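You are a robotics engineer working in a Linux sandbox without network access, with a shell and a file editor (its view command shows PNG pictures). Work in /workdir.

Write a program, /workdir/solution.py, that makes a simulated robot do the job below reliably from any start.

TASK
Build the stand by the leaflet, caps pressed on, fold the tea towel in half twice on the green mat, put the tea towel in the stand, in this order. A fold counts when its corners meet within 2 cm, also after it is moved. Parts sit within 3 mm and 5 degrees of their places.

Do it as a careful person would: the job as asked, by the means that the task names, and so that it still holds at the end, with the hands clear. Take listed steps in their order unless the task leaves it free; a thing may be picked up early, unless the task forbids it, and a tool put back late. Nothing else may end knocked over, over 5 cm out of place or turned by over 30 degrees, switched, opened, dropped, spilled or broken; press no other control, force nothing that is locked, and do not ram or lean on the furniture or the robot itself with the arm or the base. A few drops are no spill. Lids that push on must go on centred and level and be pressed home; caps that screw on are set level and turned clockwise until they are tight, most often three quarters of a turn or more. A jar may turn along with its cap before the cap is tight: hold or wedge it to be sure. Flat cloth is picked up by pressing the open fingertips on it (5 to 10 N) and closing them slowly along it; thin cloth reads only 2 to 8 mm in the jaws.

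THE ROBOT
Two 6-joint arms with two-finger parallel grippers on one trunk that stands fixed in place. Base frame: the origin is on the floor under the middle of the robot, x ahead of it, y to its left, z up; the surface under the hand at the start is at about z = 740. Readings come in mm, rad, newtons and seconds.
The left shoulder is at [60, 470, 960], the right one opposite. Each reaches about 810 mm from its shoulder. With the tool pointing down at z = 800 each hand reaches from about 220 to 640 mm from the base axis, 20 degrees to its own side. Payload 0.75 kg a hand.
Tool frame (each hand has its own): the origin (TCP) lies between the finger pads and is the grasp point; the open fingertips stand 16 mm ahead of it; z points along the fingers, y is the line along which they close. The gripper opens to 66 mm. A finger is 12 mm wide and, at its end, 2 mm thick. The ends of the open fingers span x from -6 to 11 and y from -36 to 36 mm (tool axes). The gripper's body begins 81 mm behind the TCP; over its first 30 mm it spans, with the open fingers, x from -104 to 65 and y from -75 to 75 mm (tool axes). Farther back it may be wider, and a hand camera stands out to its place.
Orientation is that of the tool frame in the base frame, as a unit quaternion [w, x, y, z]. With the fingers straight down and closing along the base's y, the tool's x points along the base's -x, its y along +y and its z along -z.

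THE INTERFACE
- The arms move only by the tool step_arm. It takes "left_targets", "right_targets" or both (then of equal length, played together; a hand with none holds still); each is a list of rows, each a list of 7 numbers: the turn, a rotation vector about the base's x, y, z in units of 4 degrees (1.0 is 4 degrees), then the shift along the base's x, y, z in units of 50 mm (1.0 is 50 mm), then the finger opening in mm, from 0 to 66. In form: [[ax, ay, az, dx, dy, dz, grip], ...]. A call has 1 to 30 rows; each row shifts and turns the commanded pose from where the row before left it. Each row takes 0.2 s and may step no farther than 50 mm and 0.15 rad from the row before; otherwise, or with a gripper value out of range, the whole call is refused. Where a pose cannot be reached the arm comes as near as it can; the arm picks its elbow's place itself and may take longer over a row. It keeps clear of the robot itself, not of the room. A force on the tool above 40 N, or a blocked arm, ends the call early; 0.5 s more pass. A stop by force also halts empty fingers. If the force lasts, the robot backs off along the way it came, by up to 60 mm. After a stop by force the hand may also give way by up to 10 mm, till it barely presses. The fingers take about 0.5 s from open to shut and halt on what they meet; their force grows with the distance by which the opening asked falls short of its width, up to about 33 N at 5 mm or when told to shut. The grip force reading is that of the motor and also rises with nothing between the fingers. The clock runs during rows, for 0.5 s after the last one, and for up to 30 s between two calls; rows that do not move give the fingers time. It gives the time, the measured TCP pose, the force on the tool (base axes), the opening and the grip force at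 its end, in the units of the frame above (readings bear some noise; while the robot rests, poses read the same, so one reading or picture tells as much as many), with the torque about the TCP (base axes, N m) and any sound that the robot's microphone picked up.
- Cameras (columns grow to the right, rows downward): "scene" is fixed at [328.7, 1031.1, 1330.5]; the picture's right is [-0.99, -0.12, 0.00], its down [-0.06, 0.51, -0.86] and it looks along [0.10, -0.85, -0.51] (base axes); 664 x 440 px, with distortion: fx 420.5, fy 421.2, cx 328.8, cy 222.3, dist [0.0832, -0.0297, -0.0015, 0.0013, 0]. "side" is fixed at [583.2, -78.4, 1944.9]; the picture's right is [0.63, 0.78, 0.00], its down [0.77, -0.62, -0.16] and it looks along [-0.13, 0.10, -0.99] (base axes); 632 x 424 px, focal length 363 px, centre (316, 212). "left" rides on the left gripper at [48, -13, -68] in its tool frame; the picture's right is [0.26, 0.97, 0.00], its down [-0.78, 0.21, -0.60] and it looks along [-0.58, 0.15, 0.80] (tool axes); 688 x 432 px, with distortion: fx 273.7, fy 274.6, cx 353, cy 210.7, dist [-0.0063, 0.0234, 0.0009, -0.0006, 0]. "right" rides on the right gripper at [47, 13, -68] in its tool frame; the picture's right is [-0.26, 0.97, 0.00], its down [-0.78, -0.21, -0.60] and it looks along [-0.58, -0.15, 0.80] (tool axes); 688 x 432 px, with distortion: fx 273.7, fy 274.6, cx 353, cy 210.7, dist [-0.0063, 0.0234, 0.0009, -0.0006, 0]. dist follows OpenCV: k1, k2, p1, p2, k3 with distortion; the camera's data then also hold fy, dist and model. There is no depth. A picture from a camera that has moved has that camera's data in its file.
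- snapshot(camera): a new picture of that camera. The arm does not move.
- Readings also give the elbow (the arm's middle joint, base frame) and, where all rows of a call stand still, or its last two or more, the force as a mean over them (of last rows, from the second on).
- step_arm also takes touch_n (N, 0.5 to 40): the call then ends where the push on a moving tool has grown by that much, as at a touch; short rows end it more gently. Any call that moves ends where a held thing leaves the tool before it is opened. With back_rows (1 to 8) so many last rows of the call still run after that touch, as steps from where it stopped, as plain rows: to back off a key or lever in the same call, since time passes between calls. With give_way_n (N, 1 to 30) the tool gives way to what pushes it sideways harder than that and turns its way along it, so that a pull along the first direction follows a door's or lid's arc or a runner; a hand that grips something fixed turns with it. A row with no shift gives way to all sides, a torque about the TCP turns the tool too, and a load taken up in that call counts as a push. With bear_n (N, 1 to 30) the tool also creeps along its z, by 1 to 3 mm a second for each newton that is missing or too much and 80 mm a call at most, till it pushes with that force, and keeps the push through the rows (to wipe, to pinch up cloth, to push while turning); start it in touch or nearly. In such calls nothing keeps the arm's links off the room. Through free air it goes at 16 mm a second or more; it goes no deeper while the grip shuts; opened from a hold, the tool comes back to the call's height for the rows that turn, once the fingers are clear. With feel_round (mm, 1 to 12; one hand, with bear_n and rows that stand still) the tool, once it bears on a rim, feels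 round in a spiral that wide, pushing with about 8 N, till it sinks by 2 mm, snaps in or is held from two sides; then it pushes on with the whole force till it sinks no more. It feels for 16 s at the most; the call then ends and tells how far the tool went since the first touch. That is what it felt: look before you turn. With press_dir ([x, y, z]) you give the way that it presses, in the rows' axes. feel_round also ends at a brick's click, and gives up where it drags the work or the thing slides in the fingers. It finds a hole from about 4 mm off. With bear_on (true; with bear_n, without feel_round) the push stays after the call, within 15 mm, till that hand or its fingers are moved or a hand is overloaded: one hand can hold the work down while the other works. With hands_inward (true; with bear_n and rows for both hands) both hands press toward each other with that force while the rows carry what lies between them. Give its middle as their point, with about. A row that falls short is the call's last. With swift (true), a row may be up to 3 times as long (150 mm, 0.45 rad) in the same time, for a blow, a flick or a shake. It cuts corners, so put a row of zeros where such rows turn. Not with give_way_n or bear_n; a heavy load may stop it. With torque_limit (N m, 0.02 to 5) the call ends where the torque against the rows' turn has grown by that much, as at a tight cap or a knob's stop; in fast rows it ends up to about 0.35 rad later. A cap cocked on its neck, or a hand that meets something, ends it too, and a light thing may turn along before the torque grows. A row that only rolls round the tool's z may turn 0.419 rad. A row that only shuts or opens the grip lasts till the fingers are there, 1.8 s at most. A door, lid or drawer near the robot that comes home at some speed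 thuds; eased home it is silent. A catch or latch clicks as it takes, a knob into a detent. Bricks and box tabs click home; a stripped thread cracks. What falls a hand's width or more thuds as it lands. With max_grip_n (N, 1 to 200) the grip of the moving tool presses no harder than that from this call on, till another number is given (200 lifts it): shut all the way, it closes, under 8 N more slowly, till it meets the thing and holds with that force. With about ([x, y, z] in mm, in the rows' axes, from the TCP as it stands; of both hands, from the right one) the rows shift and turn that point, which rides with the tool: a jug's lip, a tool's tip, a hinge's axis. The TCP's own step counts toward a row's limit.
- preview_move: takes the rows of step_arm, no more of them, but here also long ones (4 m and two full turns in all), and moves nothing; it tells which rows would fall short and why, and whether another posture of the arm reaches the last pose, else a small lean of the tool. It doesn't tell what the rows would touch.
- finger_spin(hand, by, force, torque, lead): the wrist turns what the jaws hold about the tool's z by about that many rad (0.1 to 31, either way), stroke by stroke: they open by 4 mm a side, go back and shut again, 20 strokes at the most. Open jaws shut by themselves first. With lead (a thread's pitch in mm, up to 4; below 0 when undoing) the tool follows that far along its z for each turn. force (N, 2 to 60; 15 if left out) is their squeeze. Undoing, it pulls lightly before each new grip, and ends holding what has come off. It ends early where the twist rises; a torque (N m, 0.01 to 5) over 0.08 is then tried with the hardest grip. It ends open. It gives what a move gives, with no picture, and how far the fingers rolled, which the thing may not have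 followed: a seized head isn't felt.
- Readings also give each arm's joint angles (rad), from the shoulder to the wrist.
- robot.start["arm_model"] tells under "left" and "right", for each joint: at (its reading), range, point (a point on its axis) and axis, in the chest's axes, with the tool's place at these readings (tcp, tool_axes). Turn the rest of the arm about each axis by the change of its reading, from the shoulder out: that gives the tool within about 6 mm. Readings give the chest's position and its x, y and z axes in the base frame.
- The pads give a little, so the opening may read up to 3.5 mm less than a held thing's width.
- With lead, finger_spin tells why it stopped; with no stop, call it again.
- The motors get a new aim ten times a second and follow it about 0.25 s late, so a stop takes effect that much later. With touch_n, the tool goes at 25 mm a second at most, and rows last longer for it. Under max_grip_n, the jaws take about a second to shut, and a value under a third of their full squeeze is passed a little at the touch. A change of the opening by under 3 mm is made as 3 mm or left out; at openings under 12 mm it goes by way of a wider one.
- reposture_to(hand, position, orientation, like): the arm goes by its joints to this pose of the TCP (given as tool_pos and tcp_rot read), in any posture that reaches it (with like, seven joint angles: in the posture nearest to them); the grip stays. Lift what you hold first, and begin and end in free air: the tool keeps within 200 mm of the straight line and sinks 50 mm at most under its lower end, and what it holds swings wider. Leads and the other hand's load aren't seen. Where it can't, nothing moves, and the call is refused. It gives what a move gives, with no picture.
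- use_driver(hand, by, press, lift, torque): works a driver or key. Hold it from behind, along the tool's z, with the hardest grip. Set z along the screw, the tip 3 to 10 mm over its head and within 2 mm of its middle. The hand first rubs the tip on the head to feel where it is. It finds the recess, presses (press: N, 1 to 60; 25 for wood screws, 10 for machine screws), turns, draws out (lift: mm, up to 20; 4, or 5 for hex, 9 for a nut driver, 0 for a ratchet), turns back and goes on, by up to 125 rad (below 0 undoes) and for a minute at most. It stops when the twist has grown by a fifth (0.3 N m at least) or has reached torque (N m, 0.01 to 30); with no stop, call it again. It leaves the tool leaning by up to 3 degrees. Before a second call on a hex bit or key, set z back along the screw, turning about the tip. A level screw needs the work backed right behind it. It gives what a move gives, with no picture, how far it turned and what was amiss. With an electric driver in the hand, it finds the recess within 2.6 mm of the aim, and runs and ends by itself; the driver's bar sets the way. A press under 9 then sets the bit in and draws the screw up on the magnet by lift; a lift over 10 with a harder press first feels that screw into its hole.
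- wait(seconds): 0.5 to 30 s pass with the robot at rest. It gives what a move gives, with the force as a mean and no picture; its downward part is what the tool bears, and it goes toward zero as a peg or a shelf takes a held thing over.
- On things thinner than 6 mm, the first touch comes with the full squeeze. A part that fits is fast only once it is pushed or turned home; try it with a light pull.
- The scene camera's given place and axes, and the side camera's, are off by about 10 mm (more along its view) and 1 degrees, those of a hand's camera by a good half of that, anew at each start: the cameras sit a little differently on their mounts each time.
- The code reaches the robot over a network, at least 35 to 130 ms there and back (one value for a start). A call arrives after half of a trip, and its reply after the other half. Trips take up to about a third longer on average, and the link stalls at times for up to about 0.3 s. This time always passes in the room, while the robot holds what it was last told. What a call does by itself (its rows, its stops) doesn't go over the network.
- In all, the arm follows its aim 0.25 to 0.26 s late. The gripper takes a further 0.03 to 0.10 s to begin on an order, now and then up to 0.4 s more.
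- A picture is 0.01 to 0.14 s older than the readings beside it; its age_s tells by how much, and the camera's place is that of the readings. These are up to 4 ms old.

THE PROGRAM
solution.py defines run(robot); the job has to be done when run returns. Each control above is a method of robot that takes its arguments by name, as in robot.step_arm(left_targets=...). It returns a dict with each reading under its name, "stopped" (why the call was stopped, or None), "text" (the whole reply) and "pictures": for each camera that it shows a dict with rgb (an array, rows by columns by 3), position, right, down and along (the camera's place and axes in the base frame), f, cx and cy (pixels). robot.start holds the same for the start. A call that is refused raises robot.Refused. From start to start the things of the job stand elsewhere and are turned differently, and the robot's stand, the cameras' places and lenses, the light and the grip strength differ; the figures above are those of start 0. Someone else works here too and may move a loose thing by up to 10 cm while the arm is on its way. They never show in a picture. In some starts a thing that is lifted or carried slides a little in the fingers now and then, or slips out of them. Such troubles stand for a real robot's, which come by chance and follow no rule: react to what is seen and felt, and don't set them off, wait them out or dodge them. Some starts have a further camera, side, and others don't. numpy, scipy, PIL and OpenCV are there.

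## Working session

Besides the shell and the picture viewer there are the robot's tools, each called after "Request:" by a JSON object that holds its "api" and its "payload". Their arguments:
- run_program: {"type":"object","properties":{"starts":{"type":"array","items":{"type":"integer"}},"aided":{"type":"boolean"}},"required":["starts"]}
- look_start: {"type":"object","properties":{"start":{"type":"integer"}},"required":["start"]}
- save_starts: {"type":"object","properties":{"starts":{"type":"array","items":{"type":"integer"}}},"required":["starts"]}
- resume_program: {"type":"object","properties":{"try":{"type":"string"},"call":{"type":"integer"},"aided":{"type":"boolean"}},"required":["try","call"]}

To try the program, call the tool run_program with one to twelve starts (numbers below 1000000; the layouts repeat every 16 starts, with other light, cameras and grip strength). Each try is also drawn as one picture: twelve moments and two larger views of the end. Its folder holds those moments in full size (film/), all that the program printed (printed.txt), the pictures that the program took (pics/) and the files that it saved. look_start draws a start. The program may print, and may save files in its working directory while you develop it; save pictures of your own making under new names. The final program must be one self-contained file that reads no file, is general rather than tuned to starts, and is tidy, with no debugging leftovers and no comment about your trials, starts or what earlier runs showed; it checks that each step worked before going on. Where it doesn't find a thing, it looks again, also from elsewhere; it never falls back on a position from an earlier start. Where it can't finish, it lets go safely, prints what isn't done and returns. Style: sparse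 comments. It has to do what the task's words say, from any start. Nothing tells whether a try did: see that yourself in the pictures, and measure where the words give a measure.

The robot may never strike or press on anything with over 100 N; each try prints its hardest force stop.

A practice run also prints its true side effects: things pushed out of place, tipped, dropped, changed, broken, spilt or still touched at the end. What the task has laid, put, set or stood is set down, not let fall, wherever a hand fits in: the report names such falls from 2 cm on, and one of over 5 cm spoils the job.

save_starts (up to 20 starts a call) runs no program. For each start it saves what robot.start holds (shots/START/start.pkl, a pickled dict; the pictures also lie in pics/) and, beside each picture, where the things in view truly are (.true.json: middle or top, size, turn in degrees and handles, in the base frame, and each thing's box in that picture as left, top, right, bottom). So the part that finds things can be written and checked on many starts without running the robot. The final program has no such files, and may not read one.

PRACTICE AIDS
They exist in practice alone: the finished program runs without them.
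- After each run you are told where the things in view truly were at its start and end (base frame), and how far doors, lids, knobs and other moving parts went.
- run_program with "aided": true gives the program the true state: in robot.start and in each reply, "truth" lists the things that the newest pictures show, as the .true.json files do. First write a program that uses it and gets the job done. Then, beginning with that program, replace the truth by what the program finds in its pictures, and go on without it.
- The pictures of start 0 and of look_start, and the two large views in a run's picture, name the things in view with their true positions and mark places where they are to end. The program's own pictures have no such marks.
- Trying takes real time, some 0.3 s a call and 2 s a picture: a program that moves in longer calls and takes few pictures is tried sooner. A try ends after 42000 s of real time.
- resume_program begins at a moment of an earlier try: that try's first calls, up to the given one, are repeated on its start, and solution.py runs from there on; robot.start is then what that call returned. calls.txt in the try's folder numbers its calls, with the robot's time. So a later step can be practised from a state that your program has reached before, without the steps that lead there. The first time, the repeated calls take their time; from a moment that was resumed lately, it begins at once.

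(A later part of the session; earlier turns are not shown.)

Request:
{"api": "run_program", "payload": {"starts": [0,1,3,8]}}

```text
start 0: the program ran to its end; ended at 2 s after 1 calls; force stops 0; side effects: none; picture: runs/030_start0/film.png
truly, at the start (base frame, mm): stand middle [499.0, -344.0, 779.0], turned -98.0 degrees; long slat middle [328.0, 432.0, 754.0], turned -87.0 degrees; long slat middle [371.0, 435.0, 754.0], turned -87.0 degrees; long slat middle [414.0, 437.0, 754.0], turned -87.0 degrees; long slat middle [457.0, 440.0, 754.0], turned -87.0 degrees; short slat middle [497.0, 482.0, 754.0], turned -87.0 degrees; short slat middle [540.0, 484.0, 754.0], turned -87.0 degrees; short slat middle [583.0, 486.0, 754.0], turned -87.0 degrees; short slat middle [628.0, 520.0, 754.0], turned 86.0 degrees; price board middle [499.0, -344.0, 778.0], turned -98.0 degrees; dowel cap middle [514.0, 295.0, 758.0], turned -160.0 degrees; dowel cap middle [628.0, 310.0, 758.0], turned -46.0 degrees; tea towel middle [433.0, 32.0, 741.0], its own corners [[327.0, 261.0, 741.0], [262.0, -134.0, 733.0], [532.0, -190.0, 741.0], [599.0, 205.0, 741.0]], 100% lying open; green mat top [485.0, 30.0, 740.0], turned -90.0 degrees; stand top [499.0, -344.0, 752.0], turned -98.0 degrees
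truly, at the end (base frame, mm): stand middle [499.0, -344.0, 779.0], turned -98.0 degrees; long slat middle [328.0, 432.0, 754.0], turned -87.0 degrees; long slat middle [371.0, 435.0, 754.0], turned -87.0 degrees; long slat middle [414.0, 437.0, 754.0], turned -87.0 degrees; long slat middle [457.0, 440.0, 754.0], turned -87.0 degrees; short slat middle [497.0, 482.0, 754.0], turned -87.0 degrees; short slat middle [540.0, 484.0, 754.0], turned -87.0 degrees; short slat middle [583.0, 486.0, 754.0], turned -87.0 degrees; short slat middle [628.0, 520.0, 754.0], turned 86.0 degrees; price board middle [499.0, -344.0, 778.0], turned -98.0 degrees; dowel cap middle [514.0, 295.0, 758.0], turned -160.0 degrees; dowel cap middle [628.0, 310.0, 758.0], turned -46.0 degrees; tea towel middle [433.0, 32.0, 741.0], its own corners [[327.0, 261.0, 741.0], [262.0, -134.0, 733.0], [532.0, -190.0, 741.0], [599.0, 205.0, 741.0]], 100% lying open; green mat top [485.0, 30.0, 740.0], turned -90.0 degrees; slat board middle [478.0, 441.0, 744.0], turned -87.0 degrees

start 1: the program ran to its end; ended at 2 s after 1 calls; force stops 0; side effects: none; picture: runs/030_start1/film.png
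truly, at the start (base frame, mm): stand middle [416.0, -447.0, 779.0], turned -88.0 degrees; long slat middle [296.0, 313.0, 755.0], turned -88.0 degrees; long slat middle [339.0, 314.0, 755.0], turned -88.0 degrees; long slat middle [381.0, 316.0, 755.0], turned -88.0 degrees; long slat middle [424.0, 317.0, 755.0], turned -88.0 degrees; short slat middle [466.0, 358.0, 755.0], turned -88.0 degrees; short slat middle [746.0, 321.0, 745.0], turned 77.0 degrees; short slat middle [554.0, 219.0, 755.0], turned -89.0 degrees; short slat middle [638.0, 433.0, 745.0], turned -80.0 degrees; price board middle [416.0, -447.0, 778.0], turned -88.0 degrees; dowel cap middle [470.0, 206.0, 759.0], turned -132.0 degrees; dowel cap middle [596.0, 245.0, 759.0], turned -10.0 degrees; tea towel middle [420.0, -58.0, 741.0], its own corners [[224.0, 101.0, 741.0], [339.0, -283.0, 741.0], [607.0, -213.0, 741.0], [492.0, 171.0, 740.0]], 100% lying open; green mat top [435.0, -70.0, 740.0], turned -90.0 degrees; stand top [416.0, -447.0, 752.0], turned -88.0 degrees
truly, at the end (base frame, mm): stand middle [416.0, -447.0, 779.0], turned -88.0 degrees; long slat middle [296.0, 313.0, 755.0], turned -88.0 degrees; long slat middle [339.0, 314.0, 755.0], turned -88.0 degrees; long slat middle [381.0, 316.0, 755.0], turned -88.0 degrees; long slat middle [424.0, 317.0, 755.0], turned -88.0 degrees; short slat middle [466.0, 358.0, 755.0], turned -88.0 degrees; short slat middle [746.0, 321.0, 745.0], turned 77.0 degrees; short slat middle [554.0, 219.0, 755.0], turned -89.0 degrees; short slat middle [638.0, 433.0, 745.0], turned -80.0 degrees; price board middle [416.0, -447.0, 778.0], turned -88.0 degrees; dowel cap middle [470.0, 206.0, 759.0], turned -132.0 degrees; dowel cap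 middle [596.0, 245.0, 759.0], turned -10.0 degrees; tea towel middle [420.0, -58.0, 741.0], its own corners [[224.0, 101.0, 741.0], [339.0, -283.0, 741.0], [607.0, -213.0, 741.0], [492.0, 171.0, 740.0]], 100% lying open; green mat top [435.0, -70.0, 740.0], turned -90.0 degrees; stand top [416.0, -447.0, 752.0], turned -88.0 degrees; slat board middle [446.0, 317.0, 745.0], turned -88.0 degrees

start 3: the program ran to its end; ended at 2 s after 1 calls; force stops 0; side effects: none; picture: runs/030_start3/film.png
truly, at the start (base frame, mm): stand middle [405.0, -316.0, 779.0], turned -94.0 degrees; long slat middle [285.0, 445.0, 754.0], turned -90.0 degrees; long slat middle [328.0, 445.0, 754.0], turned -90.0 degrees; long slat middle [371.0, 445.0, 754.0], turned -90.0 degrees; long slat middle [413.0, 445.0, 754.0], turned -90.0 degrees; short slat middle [456.0, 485.0, 754.0], turned -90.0 degrees; short slat middle [499.0, 485.0, 754.0], turned -90.0 degrees; short slat middle [542.0, 485.0, 754.0], turned -90.0 degrees; short slat middle [621.0, 513.0, 751.0], turned -103.0 degrees; price board middle [405.0, -316.0, 778.0], turned -94.0 degrees; dowel cap middle [459.0, 288.0, 758.0], turned 162.0 degrees; dowel cap middle [674.0, 352.0, 749.0], turned -136.0 degrees; tea towel middle [377.0, 69.0, 740.0], its own corners [[295.0, 304.0, 760.0], [210.0, -77.0, 705.0], [453.0, -162.0, 741.0], [559.0, 224.0, 741.0]], 100% lying open; green mat top [435.0, 30.0, 740.0], turned -90.0 degrees; stand top [405.0, -316.0, 752.0], turned -94.0 degrees; slat board middle [435.0, 445.0, 744.0], turned -90.0 degrees
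truly, at the end (base frame, mm): stand middle [405.0, -316.0, 779.0], turned -94.0 degrees; long slat middle [285.0, 445.0, 754.0], turned -90.0 degrees; long slat middle [328.0, 445.0, 754.0], turned -90.0 degrees; long slat middle [371.0, 445.0, 754.0], turned -90.0 degrees; long slat middle [413.0, 445.0, 754.0], turned -90.0 degrees; short slat middle [456.0, 485.0, 754.0], turned -90.0 degrees; short slat middle [499.0, 485.0, 754.0], turned -90.0 degrees; short slat middle [542.0, 485.0, 754.0], turned -90.0 degrees; short slat middle [621.0, 513.0, 751.0], turned -103.0 degrees; price board middle [405.0, -316.0, 778.0], turned -94.0 degrees; dowel cap middle [459.0, 288.0, 758.0], turned 162.0 degrees; dowel cap middle [674.0, 352.0, 749.0], turned -136.0 degrees; tea towel middle [377.0, 69.0, 740.0], its own corners [[295.0, 304.0, 760.0], [210.0, -77.0, 705.0], [453.0, -162.0, 741.0], [559.0, 224.0, 741.0]], 100% lying open; green mat top [435.0, 30.0, 740.0], turned -90.0 degrees; stand top [405.0, -316.0, 752.0], turned -94.0 degrees; slat board middle [435.0, 445.0, 744.0], turned -90.0 degrees

start 8: the program ran to its end; ended at 2 s after 1 calls; force stops 0; side effects: none; picture: runs/030_start8/film.png
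truly, at the start (base frame, mm): stand middle [429.0, -386.0, 779.0], turned -69.0 degrees; long slat middle [285.0, 395.0, 754.0], turned -90.0 degrees; long slat middle [328.0, 395.0, 754.0], turned -90.0 degrees; long slat middle [731.0, 380.0, 745.0], turned 57.0 degrees; long slat middle [413.0, 395.0, 754.0], turned -90.0 degrees; short slat middle [456.0, 435.0, 754.0], turned -90.0 degrees; short slat middle [500.0, 463.0, 754.0], turned -95.0 degrees; short slat middle [542.0, 435.0, 754.0], turned -90.0 degrees; short slat middle [585.0, 435.0, 754.0], turned -90.0 degrees; price board middle [429.0, -386.0, 778.0], turned -69.0 degrees; dowel cap middle [480.0, 270.0, 758.0], turned -90.0 degrees; dowel cap middle [523.0, 274.0, 758.0], turned 10.0 degrees; tea towel middle [408.0, -51.0, 741.0], its own corners [[208.0, 103.0, 737.0], [332.0, -279.0, 741.0], [599.0, -202.0, 741.0], [474.0, 179.0, 741.0]], 100% lying open; green mat top [435.0, -20.0, 740.0], turned -90.0 degrees; stand top [429.0, -386.0, 752.0], turned -69.0 degrees; slat board middle [435.0, 395.0, 744.0], turned -90.0 degrees
truly, at the end (base frame, mm): stand middle [429.0, -386.0, 779.0], turned -69.0 degrees; long slat middle [285.0, 395.0, 754.0], turned -90.0 degrees; long slat middle [328.0, 395.0, 754.0], turned -90.0 degrees; long slat middle [731.0, 380.0, 745.0], turned 57.0 degrees; long slat middle [413.0, 395.0, 754.0], turned -90.0 degrees; short slat middle [456.0, 435.0, 754.0], turned -90.0 degrees; short slat middle [500.0, 463.0, 754.0], turned -95.0 degrees; short slat middle [542.0, 435.0, 754.0], turned -90.0 degrees; short slat middle [585.0, 435.0, 754.0], turned -90.0 degrees; price board middle [429.0, -386.0, 778.0], turned -69.0 degrees; dowel cap middle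 [480.0, 270.0, 758.0], turned -90.0 degrees; dowel cap middle [523.0, 274.0, 758.0], turned 10.0 degrees; tea towel middle [408.0, -51.0, 741.0], its own corners [[208.0, 103.0, 737.0], [332.0, -279.0, 741.0], [599.0, -202.0, 741.0], [474.0, 179.0, 741.0]], 100% lying open; green mat top [435.0, -20.0, 740.0], turned -90.0 degrees; stand top [429.0, -386.0, 752.0], turned -69.0 degrees; slat board middle [435.0, 395.0, 744.0], turned -90.0 degrees
```

```bash
cd /workdir && cat runs/030_start0/log.txt
```

```text
Traceback (most recent call last):
  File "solution.py", line 1322, in run
    job.prepare()
    ~~~~~~~~~~~^^
  File "solution.py", line 1062, in prepare
    self.resync(arm, tool_pose(arm.shoulder + [260, 0, 40], 0))
    ~~~~~~~~~~~^^^^^^^^^^^^^^^^^^^^^^^^^^^^^^^^^^^^^^^^^^^^^^^^
  File "solution.py", line 242, in resync
    self.take(self.robot.reposture_to(hand=arm.name, position=aim[:3, 3].tolist(), orientation=[w, x, y, z]))
    ~~~~~~~~~^^^^^^^^^^^^^^^^^^^^^^^^^^^^^^^^^^^^^^^^^^^^^^^^^^^^^^^^^^^^^^^^^^^^^^^^^^^^^^^^^^^^^^^^^^^^^^^^
TypeError: Builder.take() missing 2 required positional arguments: 'bar' and 'pose'
```

```bash
cd /workdir && sed -i 's/def take(self, reply)/def note(self, reply)/; s/self\.take(self\.robot/self.note(self.robot/' src/b_arm.py && sed -i 's/rig\.take(/rig.note(/' dev/devtools.py && python3 dev/build.py dev/devtools.py dev/e24.py; grep -n "\.take(" solution.py
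```

```text
1162:        held = self.take(arm, BOARD, pose)
1194:        held = self.take(arm, bar, pose)
1210:        held = self.take(arm, bar, pose)
```

Request:
{"api": "run_program", "payload": {"starts": [1]}}

```text
start 1: the program ran to its end; ended at 465 s after 264 calls; force stops 0; side effects: none; picture: runs/031_start1/film.png
truly, at the start (base frame, mm): stand middle [416.0, -447.0, 779.0], turned -88.0 degrees; long slat middle [296.0, 313.0, 755.0], turned -88.0 degrees; long slat middle [339.0, 314.0, 755.0], turned -88.0 degrees; long slat middle [381.0, 316.0, 755.0], turned -88.0 degrees; long slat middle [424.0, 317.0, 755.0], turned -88.0 degrees; short slat middle [466.0, 358.0, 755.0], turned -88.0 degrees; short slat middle [746.0, 321.0, 745.0], turned 77.0 degrees; short slat middle [554.0, 219.0, 755.0], turned -89.0 degrees; short slat middle [638.0, 433.0, 745.0], turned -80.0 degrees; price board middle [416.0, -447.0, 778.0], turned -88.0 degrees; dowel cap middle [470.0, 206.0, 759.0], turned -132.0 degrees; dowel cap middle [596.0, 245.0, 759.0], turned -10.0 degrees; tea towel middle [420.0, -58.0, 741.0], its own corners [[224.0, 101.0, 741.0], [339.0, -283.0, 741.0], [607.0, -213.0, 741.0], [492.0, 171.0, 740.0]], 100% lying open; green mat top [435.0, -70.0, 740.0], turned -90.0 degrees; stand top [416.0, -447.0, 752.0], turned -88.0 degrees
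truly, at the end (base frame, mm): stand middle [413.0, -447.0, 779.0], turned -88.0 degrees; long slat middle [417.0, -548.0, 757.0], turned 2.0 degrees; long slat middle [410.0, -347.0, 757.0], turned 2.0 degrees; long slat middle [348.0, 6.0, 747.0], turned 1.0 degrees; long slat middle [424.0, 317.0, 755.0], turned -88.0 degrees; short slat middle [542.0, -443.0, 768.0], turned 92.0 degrees; short slat middle [746.0, 321.0, 745.0], turned 77.0 degrees; short slat middle [282.0, -452.0, 768.0], turned 92.0 degrees; short slat middle [638.0, 433.0, 745.0], turned -80.0 degrees; price board middle [418.0, -636.0, 766.0], turned -179.0 degrees; dowel cap middle [470.0, 206.0, 759.0], turned -132.0 degrees; dowel cap middle [596.0, 245.0, 759.0], turned -10.0 degrees; tea towel middle [421.0, -59.0, 741.0], its own corners [[229.0, 95.0, 741.0], [339.0, -283.0, 741.0], [607.0, -213.0, 741.0], [492.0, 171.0, 740.0]], 100% lying open; green mat top [435.0, -70.0, 740.0], turned -90.0 degrees; stand top [413.0, -447.0, 752.0], turned -88.0 degrees; slat board middle [446.0, 317.0, 745.0], turned -88.0 degrees
```

```bash
cd /workdir; grep -v "shot\|settle\|home\|pivot" runs/031_start1/log.txt | cut -c1-200; grep -c home runs/031_start1/log.txt
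```

```text
cal left [-1.23  0.32 -0.2   2.03 -0.84 -0.45 -4.57 -1.03  2.34 -0.37 -0.53  0.01 -0.    0.02  0.11 -0.06]
cal right [-0.77 -0.29  0.57  0.42  1.49 -0.67 -0.39 -1.3   5.99  0.21  0.11 -0.01  0.02  0.02  0.08 -0.12]
cal pairs 5413 misfit 0.27 [658 640 659 640 655 635  52 640 610 640 640 634 575 640 640 606 640 622]
SLATS ('l', array([297., 312., 748.])) ('l', array([339., 313., 748.])) ('l', array([382., 313., 747.])) ('l', array([425., 314., 747.])) ('s', array([467., 355., 746.])) ('s', array([554., 215., 747.
STAND [ 408.16 -450.32  750.29] 1.09 0.8249302 moved [ 0.62  0.11 -0.03] [0.07 0.02 0.08]
   board [ 408.14 -450.64  750.37] 0.7265158 0.45
BAR price board [ 408.14 -450.64  750.37] 91.08 0.73 1
TAKE right price board 7.0 [-0.92 -1.45 46.37] [-0.  0.]
STAND [ 408.1  -450.43  750.45] 1.09 0.825779 moved [-0.06 -0.11  0.16] [-0.01  0.04  0.01]
BAR long slat [296.86 311.54 748.11] 90.88 0.99 3
TAKE left long slat 16.8 [-1.74  1.57 16.93] [-0.  0.]
BAR long slat [343.49   0.8  740.36] -179.97 0.89 4
TAKE right long slat 17.0 [-2.3   0.78 18.25] [-0.  0.]
HELD [-2.3  -0.62 18.26] 0.09 [-0.59  0.  ] 0.6234961
   hover 0.0 [0. 0. 0.] [ 0.   -0.16 -0.  ]
   at [-0.27  0.18  5.76 -0.27 -0.19  7.07]
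PECK long slat (0, 0) [-9.7  -6.32] [ 0.52  0.53 -9.51  0.49  0.09 -6.15]
SEAT [ 0.2  -2.18] [-3.  -1.2  9.6]
STAND [ 406.33 -450.42  751.05] 0.67 0.87012494 moved [-1.77  0.05  0.6 ] [-0.05  0.11 -0.43]
BUILT 1 0.91
BAR long slat [339.66 312.07 748.03] -89.12 0.99 3
TAKE left long slat 17.0 [-0.91  2.05 17.8 ] [-0.  0.]
BAR long slat [346.01   0.61 742.13] 179.82 0.88 3
TAKE right long slat 16.8 [-1.33  0.68 16.6 ] [-0.  0.]
HELD [-1.33 -0.09 16.61] 0.17 [ 0.2 -0. ] 0.78089297
   hover 0.98181564 [0.   0.04 0.  ] [ 0.   -0.04 -0.  ]
   at [0.77 0.53 6.97 0.77 0.13 6.33]
PECK long slat (0, 0) [-8.18 -9.3 ] [-0.24  0.3  -8.22 -0.24 -0.17 -8.65]
SEAT [-1.31  1.37] [-4.2 -1.7 13.7]
STAND [ 404.22 -450.38  751.48] 1.29 0.75560147 moved [-2.12  0.06  0.41] [-0.    0.1   0.62]
BUILT 2 1.0
BAR short slat [467.31 354.6  746.94] 90.86 0.98 2
TAKE left short slat 16.8 [-1.32  3.05 17.28] [-0.  0.]
BAR short slat [344.06   3.23 741.77] 179.74 0.83 1
BAR short slat [343.92   3.02 741.61] -0.24 0.87 1
TAKE right short slat 16.8 [-3.06  1.31 17.21] [-0.  0.]
HELD [-3.06 -0.25 17.18] -0.4 [ 0.31 -0.  ] 0.8753429
   hover 0.0 [0. 0. 0.] [ 0.   -0.08 -0.  ]
   at [-0.43 -0.49  5.96 -0.43 -0.15  5.99]
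PECK short slat (0, 0) [-7.1  -7.97] [ 0.4  -0.55 -7.09  0.39  0.31 -8.27]
SEAT [ 1.43 -2.15] [ 0.7 -0.7  4.7]
STAND [ 404.11 -450.18  751.34] 1.29 0.71814203 moved [-0.1   0.2  -0.14] [-0.01  0.05 -0.  ]
BUILT 3 1.0
BAR short slat [554.85 214.59 747.98] 90.31 0.97 2
TAKE left short slat 16.8 [ 0.32  2.13 16.54] [-0.  0.]
BAR short slat [346.44   0.18 742.05] 0.16 0.86 1
TAKE right short slat 16.8 [-5.33  1.88 17.18] [-0.  0.]
HELD [-5.32  0.01 17.22] -0.4 [0.02 0.  ] 0.727443
   hover 0.0 [0. 0. 0.] [ 0.   -0.28 -0.  ]
   at [-0.09 -0.    5.89 -0.09  0.49  5.3 ]
PECK short slat (0, 0) [-7.75 -9.01] [ 0.21 -0.2  -7.53  0.21  0.8  -8.74]
SEAT [ 0.84 -2.9 ] [ 0.1 -0.8  8.4]
STAND [ 404.28 -450.25  750.03] 1.33 0.7297133 moved [ 0.18 -0.07 -1.31] [ 0.02 -0.    0.04]
BUILT 4 1.0
BAR long slat [382.62 313.   748.08] 90.88 0.99 2
TAKE left long slat 16.8 [-0.1   2.75 16.49] [-0.  0.]
BAR long slat [425.14 314.02 748.79] 90.98 0.95 1
Traceback (most recent call last):
  File "solution.py", line 1329, in run
    job.add(bar, spot)
    ~~~~~~~^^^^^^^^^^^
  File "solution.py", line 1267, in add
    held, zero = self.take_to_mount(bar, guess)
                 ~~~~~~~~~~~~~~~~~~^^^^^^^^^^^^
  File "solution.py", line 1207, in take_to_mount
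    pose, _ = self.measure(arm, bar, guess)
              ~~~~~~~~~~~~^^^^^^^^^^^^^^^^^
  File "solution.py", line 1113, in measure
  File "solution.py", line 998, in look
    self.travel(arm, view_pose(arm, target, heading, distance, slant, tilt), opening=OPEN if arm.grip else None)
    ~~~~~~~~~~~^^^^^^^^^^^^^^^^^^^^^^^^^^^^^^^^^^^^^^^^^^^^^^^^^^^^^^^^^^^^^^^^^^^^^^^^^^^^^^^^^^^^^^^^^^^^^^^^^
  File "solution.py", line 992, in travel
    self.move(arm, *over, *poses)
    ~~~~~~~~~^^^^^^^^^^^^^^^^^^^^
  File "solution.py", line 323, in move
    self.move_together({arm: path[1:]}, speed)
    ~~~~~~~~~~~~~~~~~~^^^^^^^^^^^^^^^^^^^^^^^^
  File "solution.py", line 326, in move_together
    stopped = self.follow(paths, speed, **options)
  File "solution.py", line 287, in follow
    raise Trouble(f'the {arm.name} arm cannot reach {pose[:3, 3].round()}')
<run_path>.Trouble: the right arm cannot reach [349.  50. 874.]

12
```

```bash
cd /workdir/dev && cat > t10.py <<'E'
from lib import *
S=shots('031_start1')
B=[s for s in S if s.tag=='bar' and s.arm.name=='right'][1:]
H=[s for s in S if s.tag=='hover']
ims=[B[0].rgb,B[-1].rgb,PAL[B[-1].colours],B[2].rgb,H[0].rgb,H[2].rgb]
grid(ims)
E
python3 t10.py
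```

```text
(no output)
```

View /workdir/view/a.png

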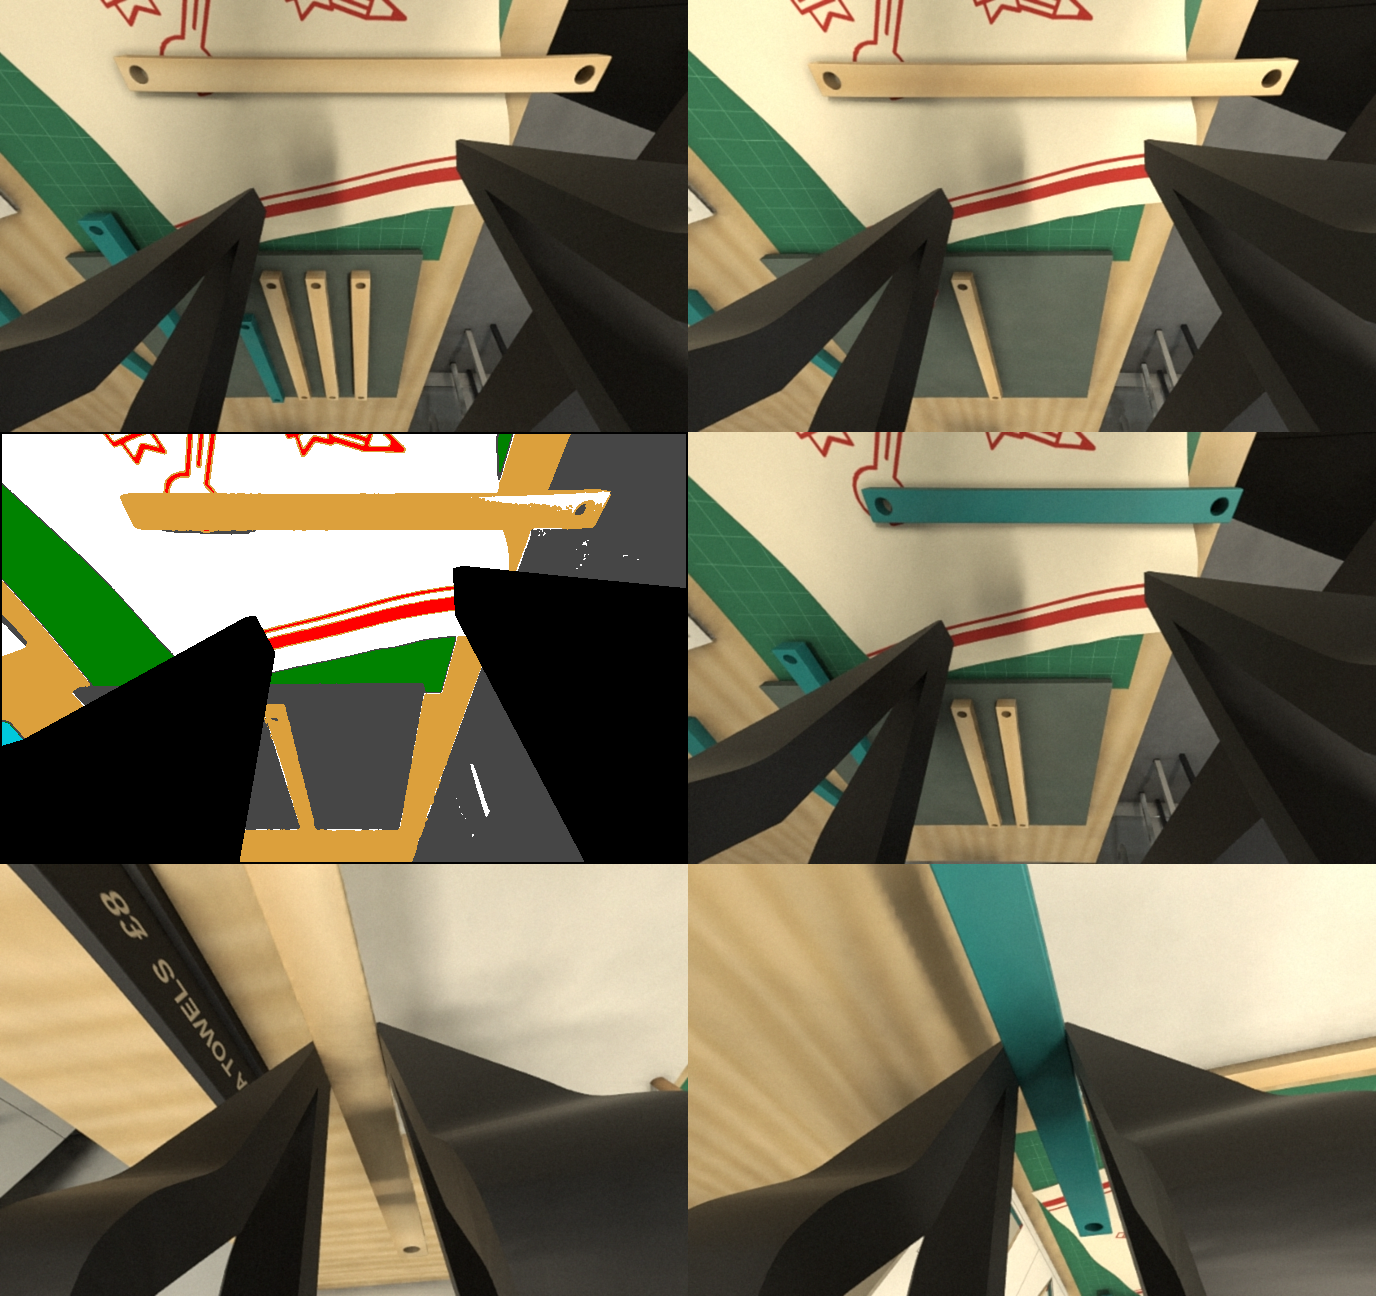

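```bash
cd /workdir/dev && cat > t11.py <<'E'
from lib import *
for run in ['031_start1','024_start0','024_start9','024_start13','023_start5','023_start11','023_start6','023_start8','023_start15']:
    S=[s for s in shots(run) if s.tag in('bar','slat','towelslat','pre')]
    out=[];hd=[]
    for s in S:
        c=s.on_plane([[344,70]],750)[0]
        for bar,pose,m in find_slats([s],c[:2]-200,c[:2]+200):
            if bar is not LONG or m<0.8: continue
            px=s.project(apply(pose,np.linspace(*bar.holes,40)[2:-2])); ok=lookup(s.clear,px,0)>0
            col=lookup(s.smooth*s.arm.tint+1,px)[ok]; out+=list(np.log(col[:,0]/col[:,2]))
            for h in apply(pose,bar.holes):
                ch=Chart(h[:2]-20,h[:2]+20,1.0); turns=np.arange(8)*np.pi/4
                green=lookup(s.smooth[...,1]*s.clear,ch.pixels(s,h[2]))
                around=np.sort([np.roll(green,(6.8*toward(t)[:2]).round().astype(int),(1,0)) for t in turns],axis=0)
                depth=cv2.GaussianBlur(green,(0,0),2.2)/(around[1:4].mean(0)+1)
                if around[0][20,20]>0: hd.append(depth[17:24,17:24].min())
    C=shots(run,'cal'); tw=[]
    for s in C:
        ch=Chart((350,-80),(500,80),5); col=lookup((s.smooth*s.arm.tint+1)*s.clear[...,None],ch.pixels(s,741)).reshape(-1,3); col=col[(col[:,1]>100)&(col[:,0]<1.2*col[:,1])&(col[:,0]>0.9*col[:,1])]; tw+=list(np.log(col[:,0]/col[:,2]))
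    print(run,'slat warm',np.percentile(out,[1,10,50,90]) if out else '','towel',np.percentile(tw,[10,50,90,99]),'holes',np.sort(hd)[-4:])
E
python3 t11.py
```

```text
031_start1 slat warm [0.31 0.35 0.44 0.47] towel [0.15 0.15 0.18 0.27] holes [0.79 0.8  0.8  0.87]
024_start0 slat warm [0.29 0.3  0.33 0.46] towel [0.14 0.15 0.19 0.27] holes [0.46 0.46 0.48 0.5 ]
024_start9 slat warm [0.3  0.3  0.33 0.37] towel [0.13 0.15 0.18 0.27] holes [0.26 0.5 ]
024_start13 slat warm  towel [0.15 0.15 0.21 0.28] holes []
023_start5 slat warm  towel [0.13 0.15 0.19 0.26] holes []
023_start11 slat warm [0.33 0.35 0.44 0.47] towel [0.14 0.15 0.2  0.28] holes [0.26 0.29 0.41 0.52]
023_start6 slat warm [0.34 0.35 0.42 0.44] towel [0.14 0.16 0.2  0.27] holes [0.33]
023_start8 slat warm [0.38 0.4  0.42 0.47] towel [0.1  0.14 0.2  0.28] holes [0.25 0.29 0.51]
023_start15 slat warm [0.33 0.36 0.44 0.48] towel [0.15 0.15 0.2  0.28] holes [0.28 0.44]
```

```bash
cd /workdir && sed -i 's/(warm > 0.27)/(warm > 0.24)/' src/c_shot.py && python3 - <<'E'
p='/workdir/src/e_find.py'; s=open(p).read()
s=s.replace("(depth < 0.75)","(depth < 0.9)")
s=s.replace("""            holes += [(colour, at_height(spot, z)) for colour in (WOOD, TEAL) if (rim == colour).sum() >= 6]""","""            holes += [(colour, at_height(spot, z)) for colour in (WOOD, TEAL) if (rim == colour).sum() >= 5]""")
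open(p,'w').write(s)
E
cd dev && cat t8.py; cat > t12.py <<'E'
from lib import *
import time
S=shots('031_start1')
for s in S:
    if s.tag=='bar':
        c=s.on_plane([[344,70]],750)[0]; t=time.time()
        F=find_slats([s],c[:2]-220,c[:2]+220)
        print(s.n,s.arm.name,len(find_holes(s,Chart(c[:2]-220,c[:2]+220,1.0),756)),[(b.name[0],*p[:3,3].round(1).tolist(),round(float(m),2)) for b,p,m in F],round(time.time()-t,1))
st=records('031_start1','stand')[1]
for s in S:
    if s.tag=='stand' and st[1]-4<=s.n<=st[1]:
        P=apply(st[2],[[x,y,0] for x in range(-120,120,5) for y in range(-90,90,5)]); px=s.project(P); ok=lookup(s.clear,px,0)>0
        col=lookup(s.smooth*s.arm.tint+1,px)[ok]; print(np.percentile(np.log(col[:,0]/col[:,2]),[10,50,90,99]))
E
python3 t12.py; python3 t8.py 024_start0 024_start9 024_start13 031_start1 2>&1 | tail -30
```

```text
from lib import *
import time
for r in sys.argv[1:]:
    S=shots(r,'survey'); st=int(r.split('start')[1])
    t=time.time(); F=find_slats([s for s in S if s.arm.name=='left'][:6],(220,60),(880,760))
    print(r,'%.1fs'%(time.time()-t),' '.join('%s(%d,%d,%d)%.2f'%(b.name[0],*p[:3,3],m) for b,p,m in sorted(F,key=lambda f:f[1][0,3])))
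    print('    truth',' '.join('%s(%d,%d,%d)'%(t['name'][0],*t['centre']) for t in sorted([t for t in truth_things(st) if t['name'] in('long slat','short slat') and 'centre' in t],key=lambda t:t['centre'][0])))
60 right 4 [] 0.2
78 left 34 [('l', 296.9, 311.6, 748.1, 0.99), ('l', 386.3, 317.4, 741.3, 0.82), ('s', 475.4, 352.0, 739.6, 0.8), ('l', 337.3, 310.3, 751.0, 0.47)] 1.0
91 right 14 [('l', 338.9, 309.4, 748.5, 0.97), ('l', 424.2, 311.1, 747.4, 0.95), ('l', 381.5, 310.2, 748.0, 0.95), ('l', 343.5, 0.8, 740.3, 0.89)] 0.4
118 left 12 [('l', 339.7, 312.2, 748.0, 0.99), ('s', 561.9, 214.5, 741.4, 0.83), ('l', 429.5, 318.2, 740.9, 0.82), ('s', 474.3, 351.7, 739.3, 0.77), ('l', 383.3, 317.4, 741.7, 0.48)] 0.4
131 right 12 [('l', 382.6, 315.0, 749.6, 0.96), ('l', 425.7, 315.6, 749.3, 0.95), ('l', 346.0, 0.6, 742.1, 0.88)] 0.4
157 left 13 [('s', 467.3, 354.6, 746.9, 0.98), ('s', 638.0, 428.2, 738.8, 0.74)] 0.4
173 right 6 [('l', 425.4, 315.2, 749.2, 0.95), ('l', 382.5, 315.0, 749.1, 0.95), ('s', 344.1, 3.2, 741.8, 0.83)] 0.2
176 right 6 [('l', 425.2, 315.0, 749.2, 0.95), ('l', 382.2, 314.9, 749.0, 0.93), ('s', 344.1, 2.6, 742.0, 0.93)] 0.2
204 left 13 [('s', 554.9, 214.6, 748.0, 0.97), ('s', 745.5, 314.0, 739.1, 0.67)] 0.4
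220 right 4 [('l', 382.5, 315.2, 749.3, 0.96), ('l', 425.5, 315.2, 749.4, 0.96), ('s', 346.5, 0.2, 742.0, 0.86)] 0.2
247 left 4 [('l', 382.6, 313.0, 748.1, 0.99), ('l', 423.2, 312.5, 749.5, 0.46)] 0.2
263 right 7 [('l', 425.1, 314.0, 748.8, 0.95), ('l', 344.5, 2.6, 741.4, 0.88)] 0.3
[0.06 0.07 0.07 0.08]
[0.06 0.06 0.07 0.07]
024_start0 5.2s l(294,100,748)0.45 l(329,430,747)0.99 l(372,433,746)0.99 l(415,435,746)0.99 l(458,437,747)0.99 s(498,479,746)0.97 s(541,481,746)0.97 s(585,484,745)0.96 s(630,517,745)0.95
    truth l(328,432,754) l(371,435,754) l(414,437,754) l(457,440,754) s(497,482,754) s(540,484,754) s(583,486,754) s(628,520,754)
024_start9 6.3s l(335,391,749)0.99 l(378,389,749)0.99 l(421,386,749)0.99 l(464,383,749)0.98 s(509,421,749)0.95 s(594,416,750)0.96 s(637,413,750)0.91 s(752,357,741)0.92
    truth l(338,394,754) l(381,392,754) l(423,390,754) l(466,388,754) s(511,426,754) s(596,421,754) s(639,419,754) s(754,363,745)
024_start13 5.1s l(282,478,750)0.99 l(324,476,750)0.99 l(367,475,749)0.99 l(410,473,750)0.99 s(497,509,750)0.96 s(539,507,750)0.96 s(582,505,750)0.97 s(746,441,740)0.95
    truth l(281,477,754) l(324,475,754) l(367,472,754) l(409,470,754) s(497,506,754) s(539,504,754) s(582,502,754) s(746,437,745)
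031_start1 4.8s l(296,311,748)0.99 l(339,312,748)0.99 l(382,313,747)0.99 l(425,314,747)0.99 s(467,354,745)0.95 s(554,214,746)0.95 s(641,428,735)0.92 s(748,314,735)0.94
    truth l(296,313,755) l(339,314,755) l(381,316,755) l(424,317,755) s(466,358,755) s(554,219,755) s(638,433,745) s(746,321,745)
```

```bash
cd /workdir/dev && cat > t13.py <<'E'
from lib import *
ims=[];lab=[]
for run in ['023_start6','023_start0','023_start5']:
    for s in shots(run,'cap'):
        c=s.on_plane([[344,70]],755)[0]
        F=find_caps([s],c[:2]-100,c[:2]+100)
        if not F: continue
        p=min(F,key=lambda f:norm(f-c)); u=s.project(p[None])[0]
        d=p-s.camera[:3,3]
        ims.append(cv2.getRectSubPix(s.rgb,(90,90),tuple(map(float,u)))); lab.append('%s %d d%d t%d'%(run[-1],s.n,norm(d),deg(np.arccos(-d[2]/norm(d)))))
grid(ims[:12],cols=4,scale=3.6,labels=lab)
print(lab)
E
python3 t13.py
```

```text
['6 58 d121 t15', '6 60 d128 t17', '0 58 d131 t11', '0 60 d132 t19', '5 58 d132 t8', '5 60 d117 t48']
```

View /workdir/view/a.png

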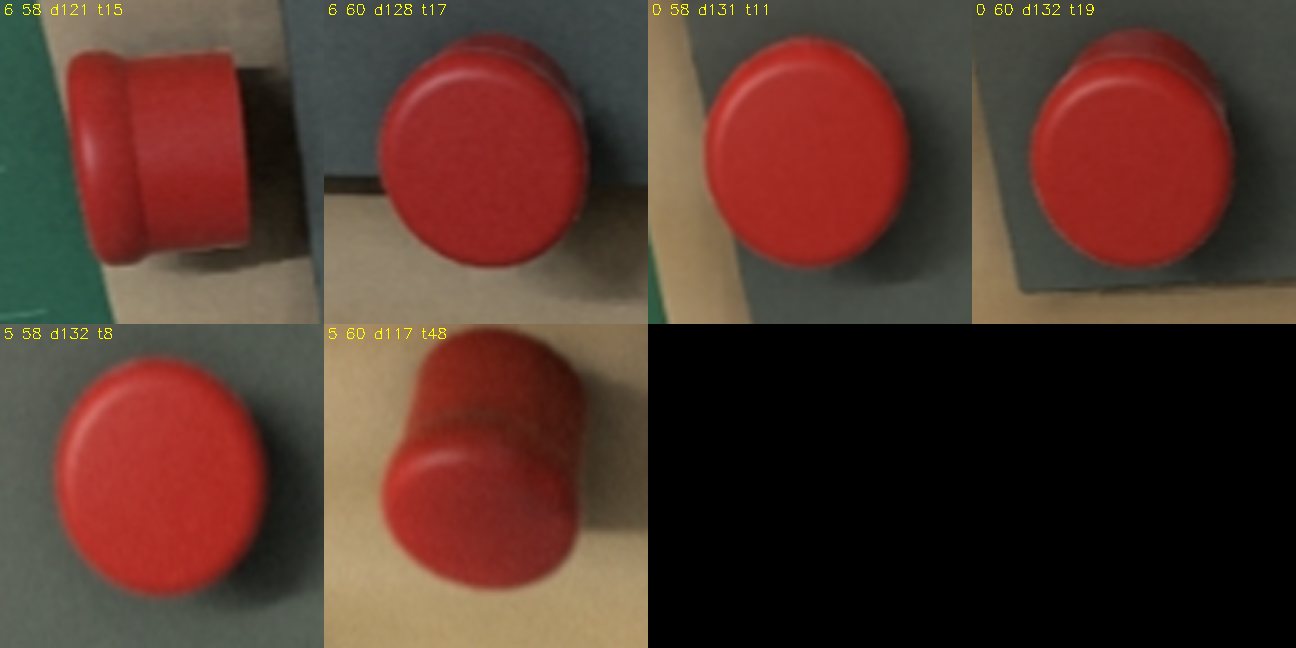

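```bash
cd /workdir && python3 - <<'E'
p='/workdir/src/e_find.py'; s=open(p).read()
i=s.index('def find_caps(')
s=s[:i]+'''def solid_red(red, scale):
    """The parts of a red mask, at scale pixels to the mm, that are as broad as a cap; printed lines are not."""
    _, labels, stats, _ = cv2.connectedComponentsWithStats((~red).astype(np.uint8), connectivity=4)
    filled = (red | (stats[labels, cv2.CC_STAT_AREA] < 80 * scale ** 2)).astype(np.uint8)
    size = int(8 * scale) * 2 + 1
    core = cv2.morphologyEx(filled, cv2.MORPH_OPEN, cv2.getStructuringElement(cv2.MORPH_ELLIPSE, (size, size)))
    return filled & cv2.dilate(core, np.ones((int(scale) * 2 + 1,) * 2))


def find_caps(shots, low, high):
    """Rough places of the red blobs of a cap's size."""
    level, chart, caps = TRAY + 8, Chart(low, high, 1.0), []
    for shot in shots:
        colours = lookup(shot.colours, chart.pixels(shot, level), cv2.INTER_NEAREST)
        _, _, stats, middles = cv2.connectedComponentsWithStats(solid_red(colours == RED, 1.0))
        for area, spot in zip(stats[1:, cv2.CC_STAT_AREA], chart.place(middles[1:])):
            if area < 1400:
                caps.append((norm(spot - shot.camera[:2, 3]), at_height(spot, level)))
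    kept = []
    for _, spot in sorted(caps, key=lambda cap: cap[0]):
        if all(norm(spot - other) > 22 for other in kept):
            kept.append(spot)
    return kept


def red_near(shot, centre, reach):
    return (shot.colours == RED) & (shot.cover([discs((-reach, reach), (reach, reach))], frame(centre)) > 0)


def match(solids, pose, shots, blobs, steps):
    """Moves pose along x, y, z and about z until its outlines best cover the blobs; returns it and the overlap."""
    def overlap(pose):
        masks = [shot.cover(solids, pose) & shot.clear for shot in shots]
        both = sum(cv2.countNonZero(mask & blob) for mask, blob in zip(masks, blobs))
        return both / max(sum(map(cv2.countNonZero, masks + blobs)) - both, 1)

    blobs, best = [blob.astype(np.uint8) for blob in blobs], -1.0
    moves = [move for move in np.r_[np.diag(steps), -np.diag(steps)] if move.any()]
    for share in (1, 0.5, 0.25, 0.1, 0.05):
        for _ in range(12):
            options = [frame(pose[:3, 3] + share * move[:3], rz(rad(share * move[3])) @ pose[:3, :3]) for move in moves]
            score, option = max(((overlap(option), option) for option in [pose] + options), key=lambda pair: pair[0])
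            if score <= best:
                break
            best, pose = score, option
    return pose, best


def cap_pose(shots, spot):
    """The pose of the cap at spot, upright, on its side or on its head, and how well it fits."""
    blobs = [solid_red(red_near(shot, spot, 26), shot.lens[0, 0] / norm(spot - shot.camera[:3, 3])) for shot in shots]
    pose, overlap = match(CAP, frame(spot), shots, blobs, [3, 3, 3, 0])
    options = [match(CAP, frame(pose[:3, 3], axes), shots, blobs, [1, 1, 1, turn])
               for axes, turn in [(rx(np.pi), 0)] + [(rz(rad(turn)) @ ry(rad(86)), 15) for turn in range(0, 360, 60)]]
    other = max(options, key=lambda option: option[1])
    say('   cap', pose[:3, 3], overlap, np.array([option[1] for option in options]))  #dev
    return other if other[1] > overlap + 0.015 else (pose, overlap)
'''
s=s.replace("CAP, CAP_HEIGHT, SIGN_TOP = 12.0, 19.0, 53.0","CAP_HEIGHT, SIGN_TOP, SLATS_TOP = 19.0, 53.0, 44.0")
s=s.replace('''def stand_shape(screens''','''def discs(*profile):
    return np.concatenate([ring(0, 0, z, radius, np.arange(28) * np.pi / 14)[0] for z, radius in profile])


# The cap's frame lies in its middle, with z toward its head; the stub's lies in the top of a red dowel.
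CAP = [discs((-9.5, 11), (4, 11)), discs((4, 11), (6.5, 12), (8.5, 11.3), (9.5, 9.3))]
STUB = [discs((SLATS_TOP - RED_TOP, DOWEL), (-1, DOWEL), (0, DOWEL - 0.8))]


def stand_shape(screens''')
open(p,'w').write(s)
E
cd dev && cat > t13.py <<'E'
from lib import *
import time
for run in ['023_start6','023_start0','023_start5','023_start8','023_start11','023_start15']:
    V=[s for s in shots(run,'survey') if s.arm.name=='left']
    print(run,np.array(find_caps(V,(200,60),(900,780))).round().tolist(),[t['centre'] for t in truth_things(int(run.split('start')[1])) if t['name']=='dowel cap'])
    for s in shots(run,'cap'):
        c=s.on_plane([[344,70]],755)[0]
        F=find_caps([s],c[:2]-100,c[:2]+100)
        if not F: continue
        p=min(F,key=lambda f:norm(f-c)); t=time.time()
        sol.say=print
        pose,o=cap_pose([s],p); print(pose[:3,3],pose[:3,2],o,round(time.time()-t,1))
E
python3 t13.py; cat > t14.py <<'E'
from lib import *
a=Arm('right',start(1)); X=[];Y=[]
for e in records('031_start1','step'):
    for name,aim,read,F,M,mean,slack in e[2]:
        if name!='right': continue
        T=a.fk(read); J=np.array([np.r_[(a.fk(read+1e-5*d)-T)[:3,3]/1e-5/1000, turn_of(a.fk(read+1e-5*d)@inverse(T))/1e-5] for d in np.eye(6)])
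        X.append(np.c_[-(J@np.r_[F,M]),a.load(read),np.ones(6)]); Y.append(deg(aim-read))
X=np.array(X);Y=np.array(Y)
for j in range(6):
    c=np.linalg.lstsq(X[:,j],Y[:,j],rcond=None)[0]; print(j,c.round(3),np.std(Y[:,j]-X[:,j]@c).round(3),np.std(X[:,j,0]).round(2))
E
python3 t14.py
```

```text
023_start6 [[608.0, 345.0, 757.0]] [[503.0, 283.0, 751.0], [606.0, 349.0, 758.0]]
   cap [504.47 279.22 746.2 ] 0.8525730180806675 [0.84 0.92 0.94 0.94 0.93 0.94 0.94]
[505.12 279.22 747.2 ] [-0.13 -0.99  0.07] 0.9382668711656442 0.2
   cap [607.59 344.23 755.35] 0.9702300405953992 [0.93 0.86 0.82 0.89 0.89 0.89 0.86]
[607.59 344.23 755.35] [0. 0. 1.] 0.9702300405953992 0.2
023_start0 [[516.0, 293.0, 757.0], [629.0, 307.0, 757.0]] [[514.0, 295.0, 758.0], [628.0, 310.0, 758.0]]
   cap [517.12 293.59 754.9 ] 0.9655647382920111 [0.94 0.85 0.83 0.87 0.87 0.87 0.83]
[517.12 293.59 754.9 ] [0. 0. 1.] 0.9655647382920111 0.2
   cap [631.18 307.05 754.9 ] 0.972972972972973 [0.94 0.86 0.86 0.88 0.88 0.88 0.86]
[631.18 307.05 754.9 ] [0. 0. 1.] 0.972972972972973 0.1
023_start5 [] [[534.0, 192.0, 758.0], [708.0, 175.0, 749.0]]
   cap [528.06 200.28 758.2 ] 0.9831317632081477 [0.94 0.84 0.86 0.86 0.86 0.86 0.84]
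[528.06 200.28 758.2 ] [0. 0. 1.] 0.9831317632081477 0.2
   cap [703.82 185.78 747.55] 0.9567791592658378 [0.94 0.92 0.84 0.9  0.9  0.84 0.92]
[703.82 185.78 747.55] [0. 0. 1.] 0.9567791592658378 0.2
023_start8 [[536.0, 268.0, 757.0]] [[480.0, 270.0, 758.0], [523.0, 274.0, 758.0]]
   cap [493.43 266.29 757.15] 0.9642436149312377 [0.93 0.86 0.89 0.89 0.88 0.88 0.86]
[493.43 266.29 757.15] [0. 0. 1.] 0.9642436149312377 0.2
   cap [537.05 269.47 755.95] 0.9540094339622641 [0.93 0.86 0.89 0.89 0.89 0.89 0.87]
[537.05 269.47 755.95] [0. 0. 1.] 0.9540094339622641 0.1
023_start11 [[576.0, 359.0, 757.0], [609.0, 300.0, 757.0]] [[578.0, 361.0, 758.0], [614.0, 301.0, 749.0]]
   cap [575.97 358.11 755.35] 0.9712140175219024 [0.93 0.86 0.84 0.88 0.88 0.88 0.86]
[575.97 358.11 755.35] [0. 0. 1.] 0.9712140175219024 0.1
   cap [610.3  298.42 749.35] 0.9125596184419714 [0.9  0.89 0.86 0.86 0.89 0.89 0.89]
[610.3  298.42 749.35] [0. 0. 1.] 0.9125596184419714 0.2
023_start15 [[539.0, 296.0, 757.0], [727.0, 380.0, 757.0]] [[540.0, 296.0, 758.0], [734.0, 379.0, 749.0]]
   cap [538.38 297.19 758.5 ] 0.9815811844715217 [0.94 0.85 0.87 0.87 0.87 0.87 0.85]
[538.38 297.19 758.5 ] [0. 0. 1.] 0.9815811844715217 0.2
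   cap [732.95 381.34 747.55] 0.960446247464503 [0.93 0.9  0.9  0.83 0.89 0.83 0.9 ]
[732.95 381.34 747.55] [0. 0. 1.] 0.960446247464503 0.2
0 [ 0.44  0.   -0.07] 0.29 0.31
1 [ 0.41 -0.07  0.05] 0.629 1.03
2 [ 0.36 -0.32  0.24] 0.39 1.14
3 [-0.01 -1.24  0.04] 0.192 0.12
4 [-0.05 -2.28  0.15] 0.316 0.72
5 [ 3.69  0.   -0.1 ] 0.299 0.04
```

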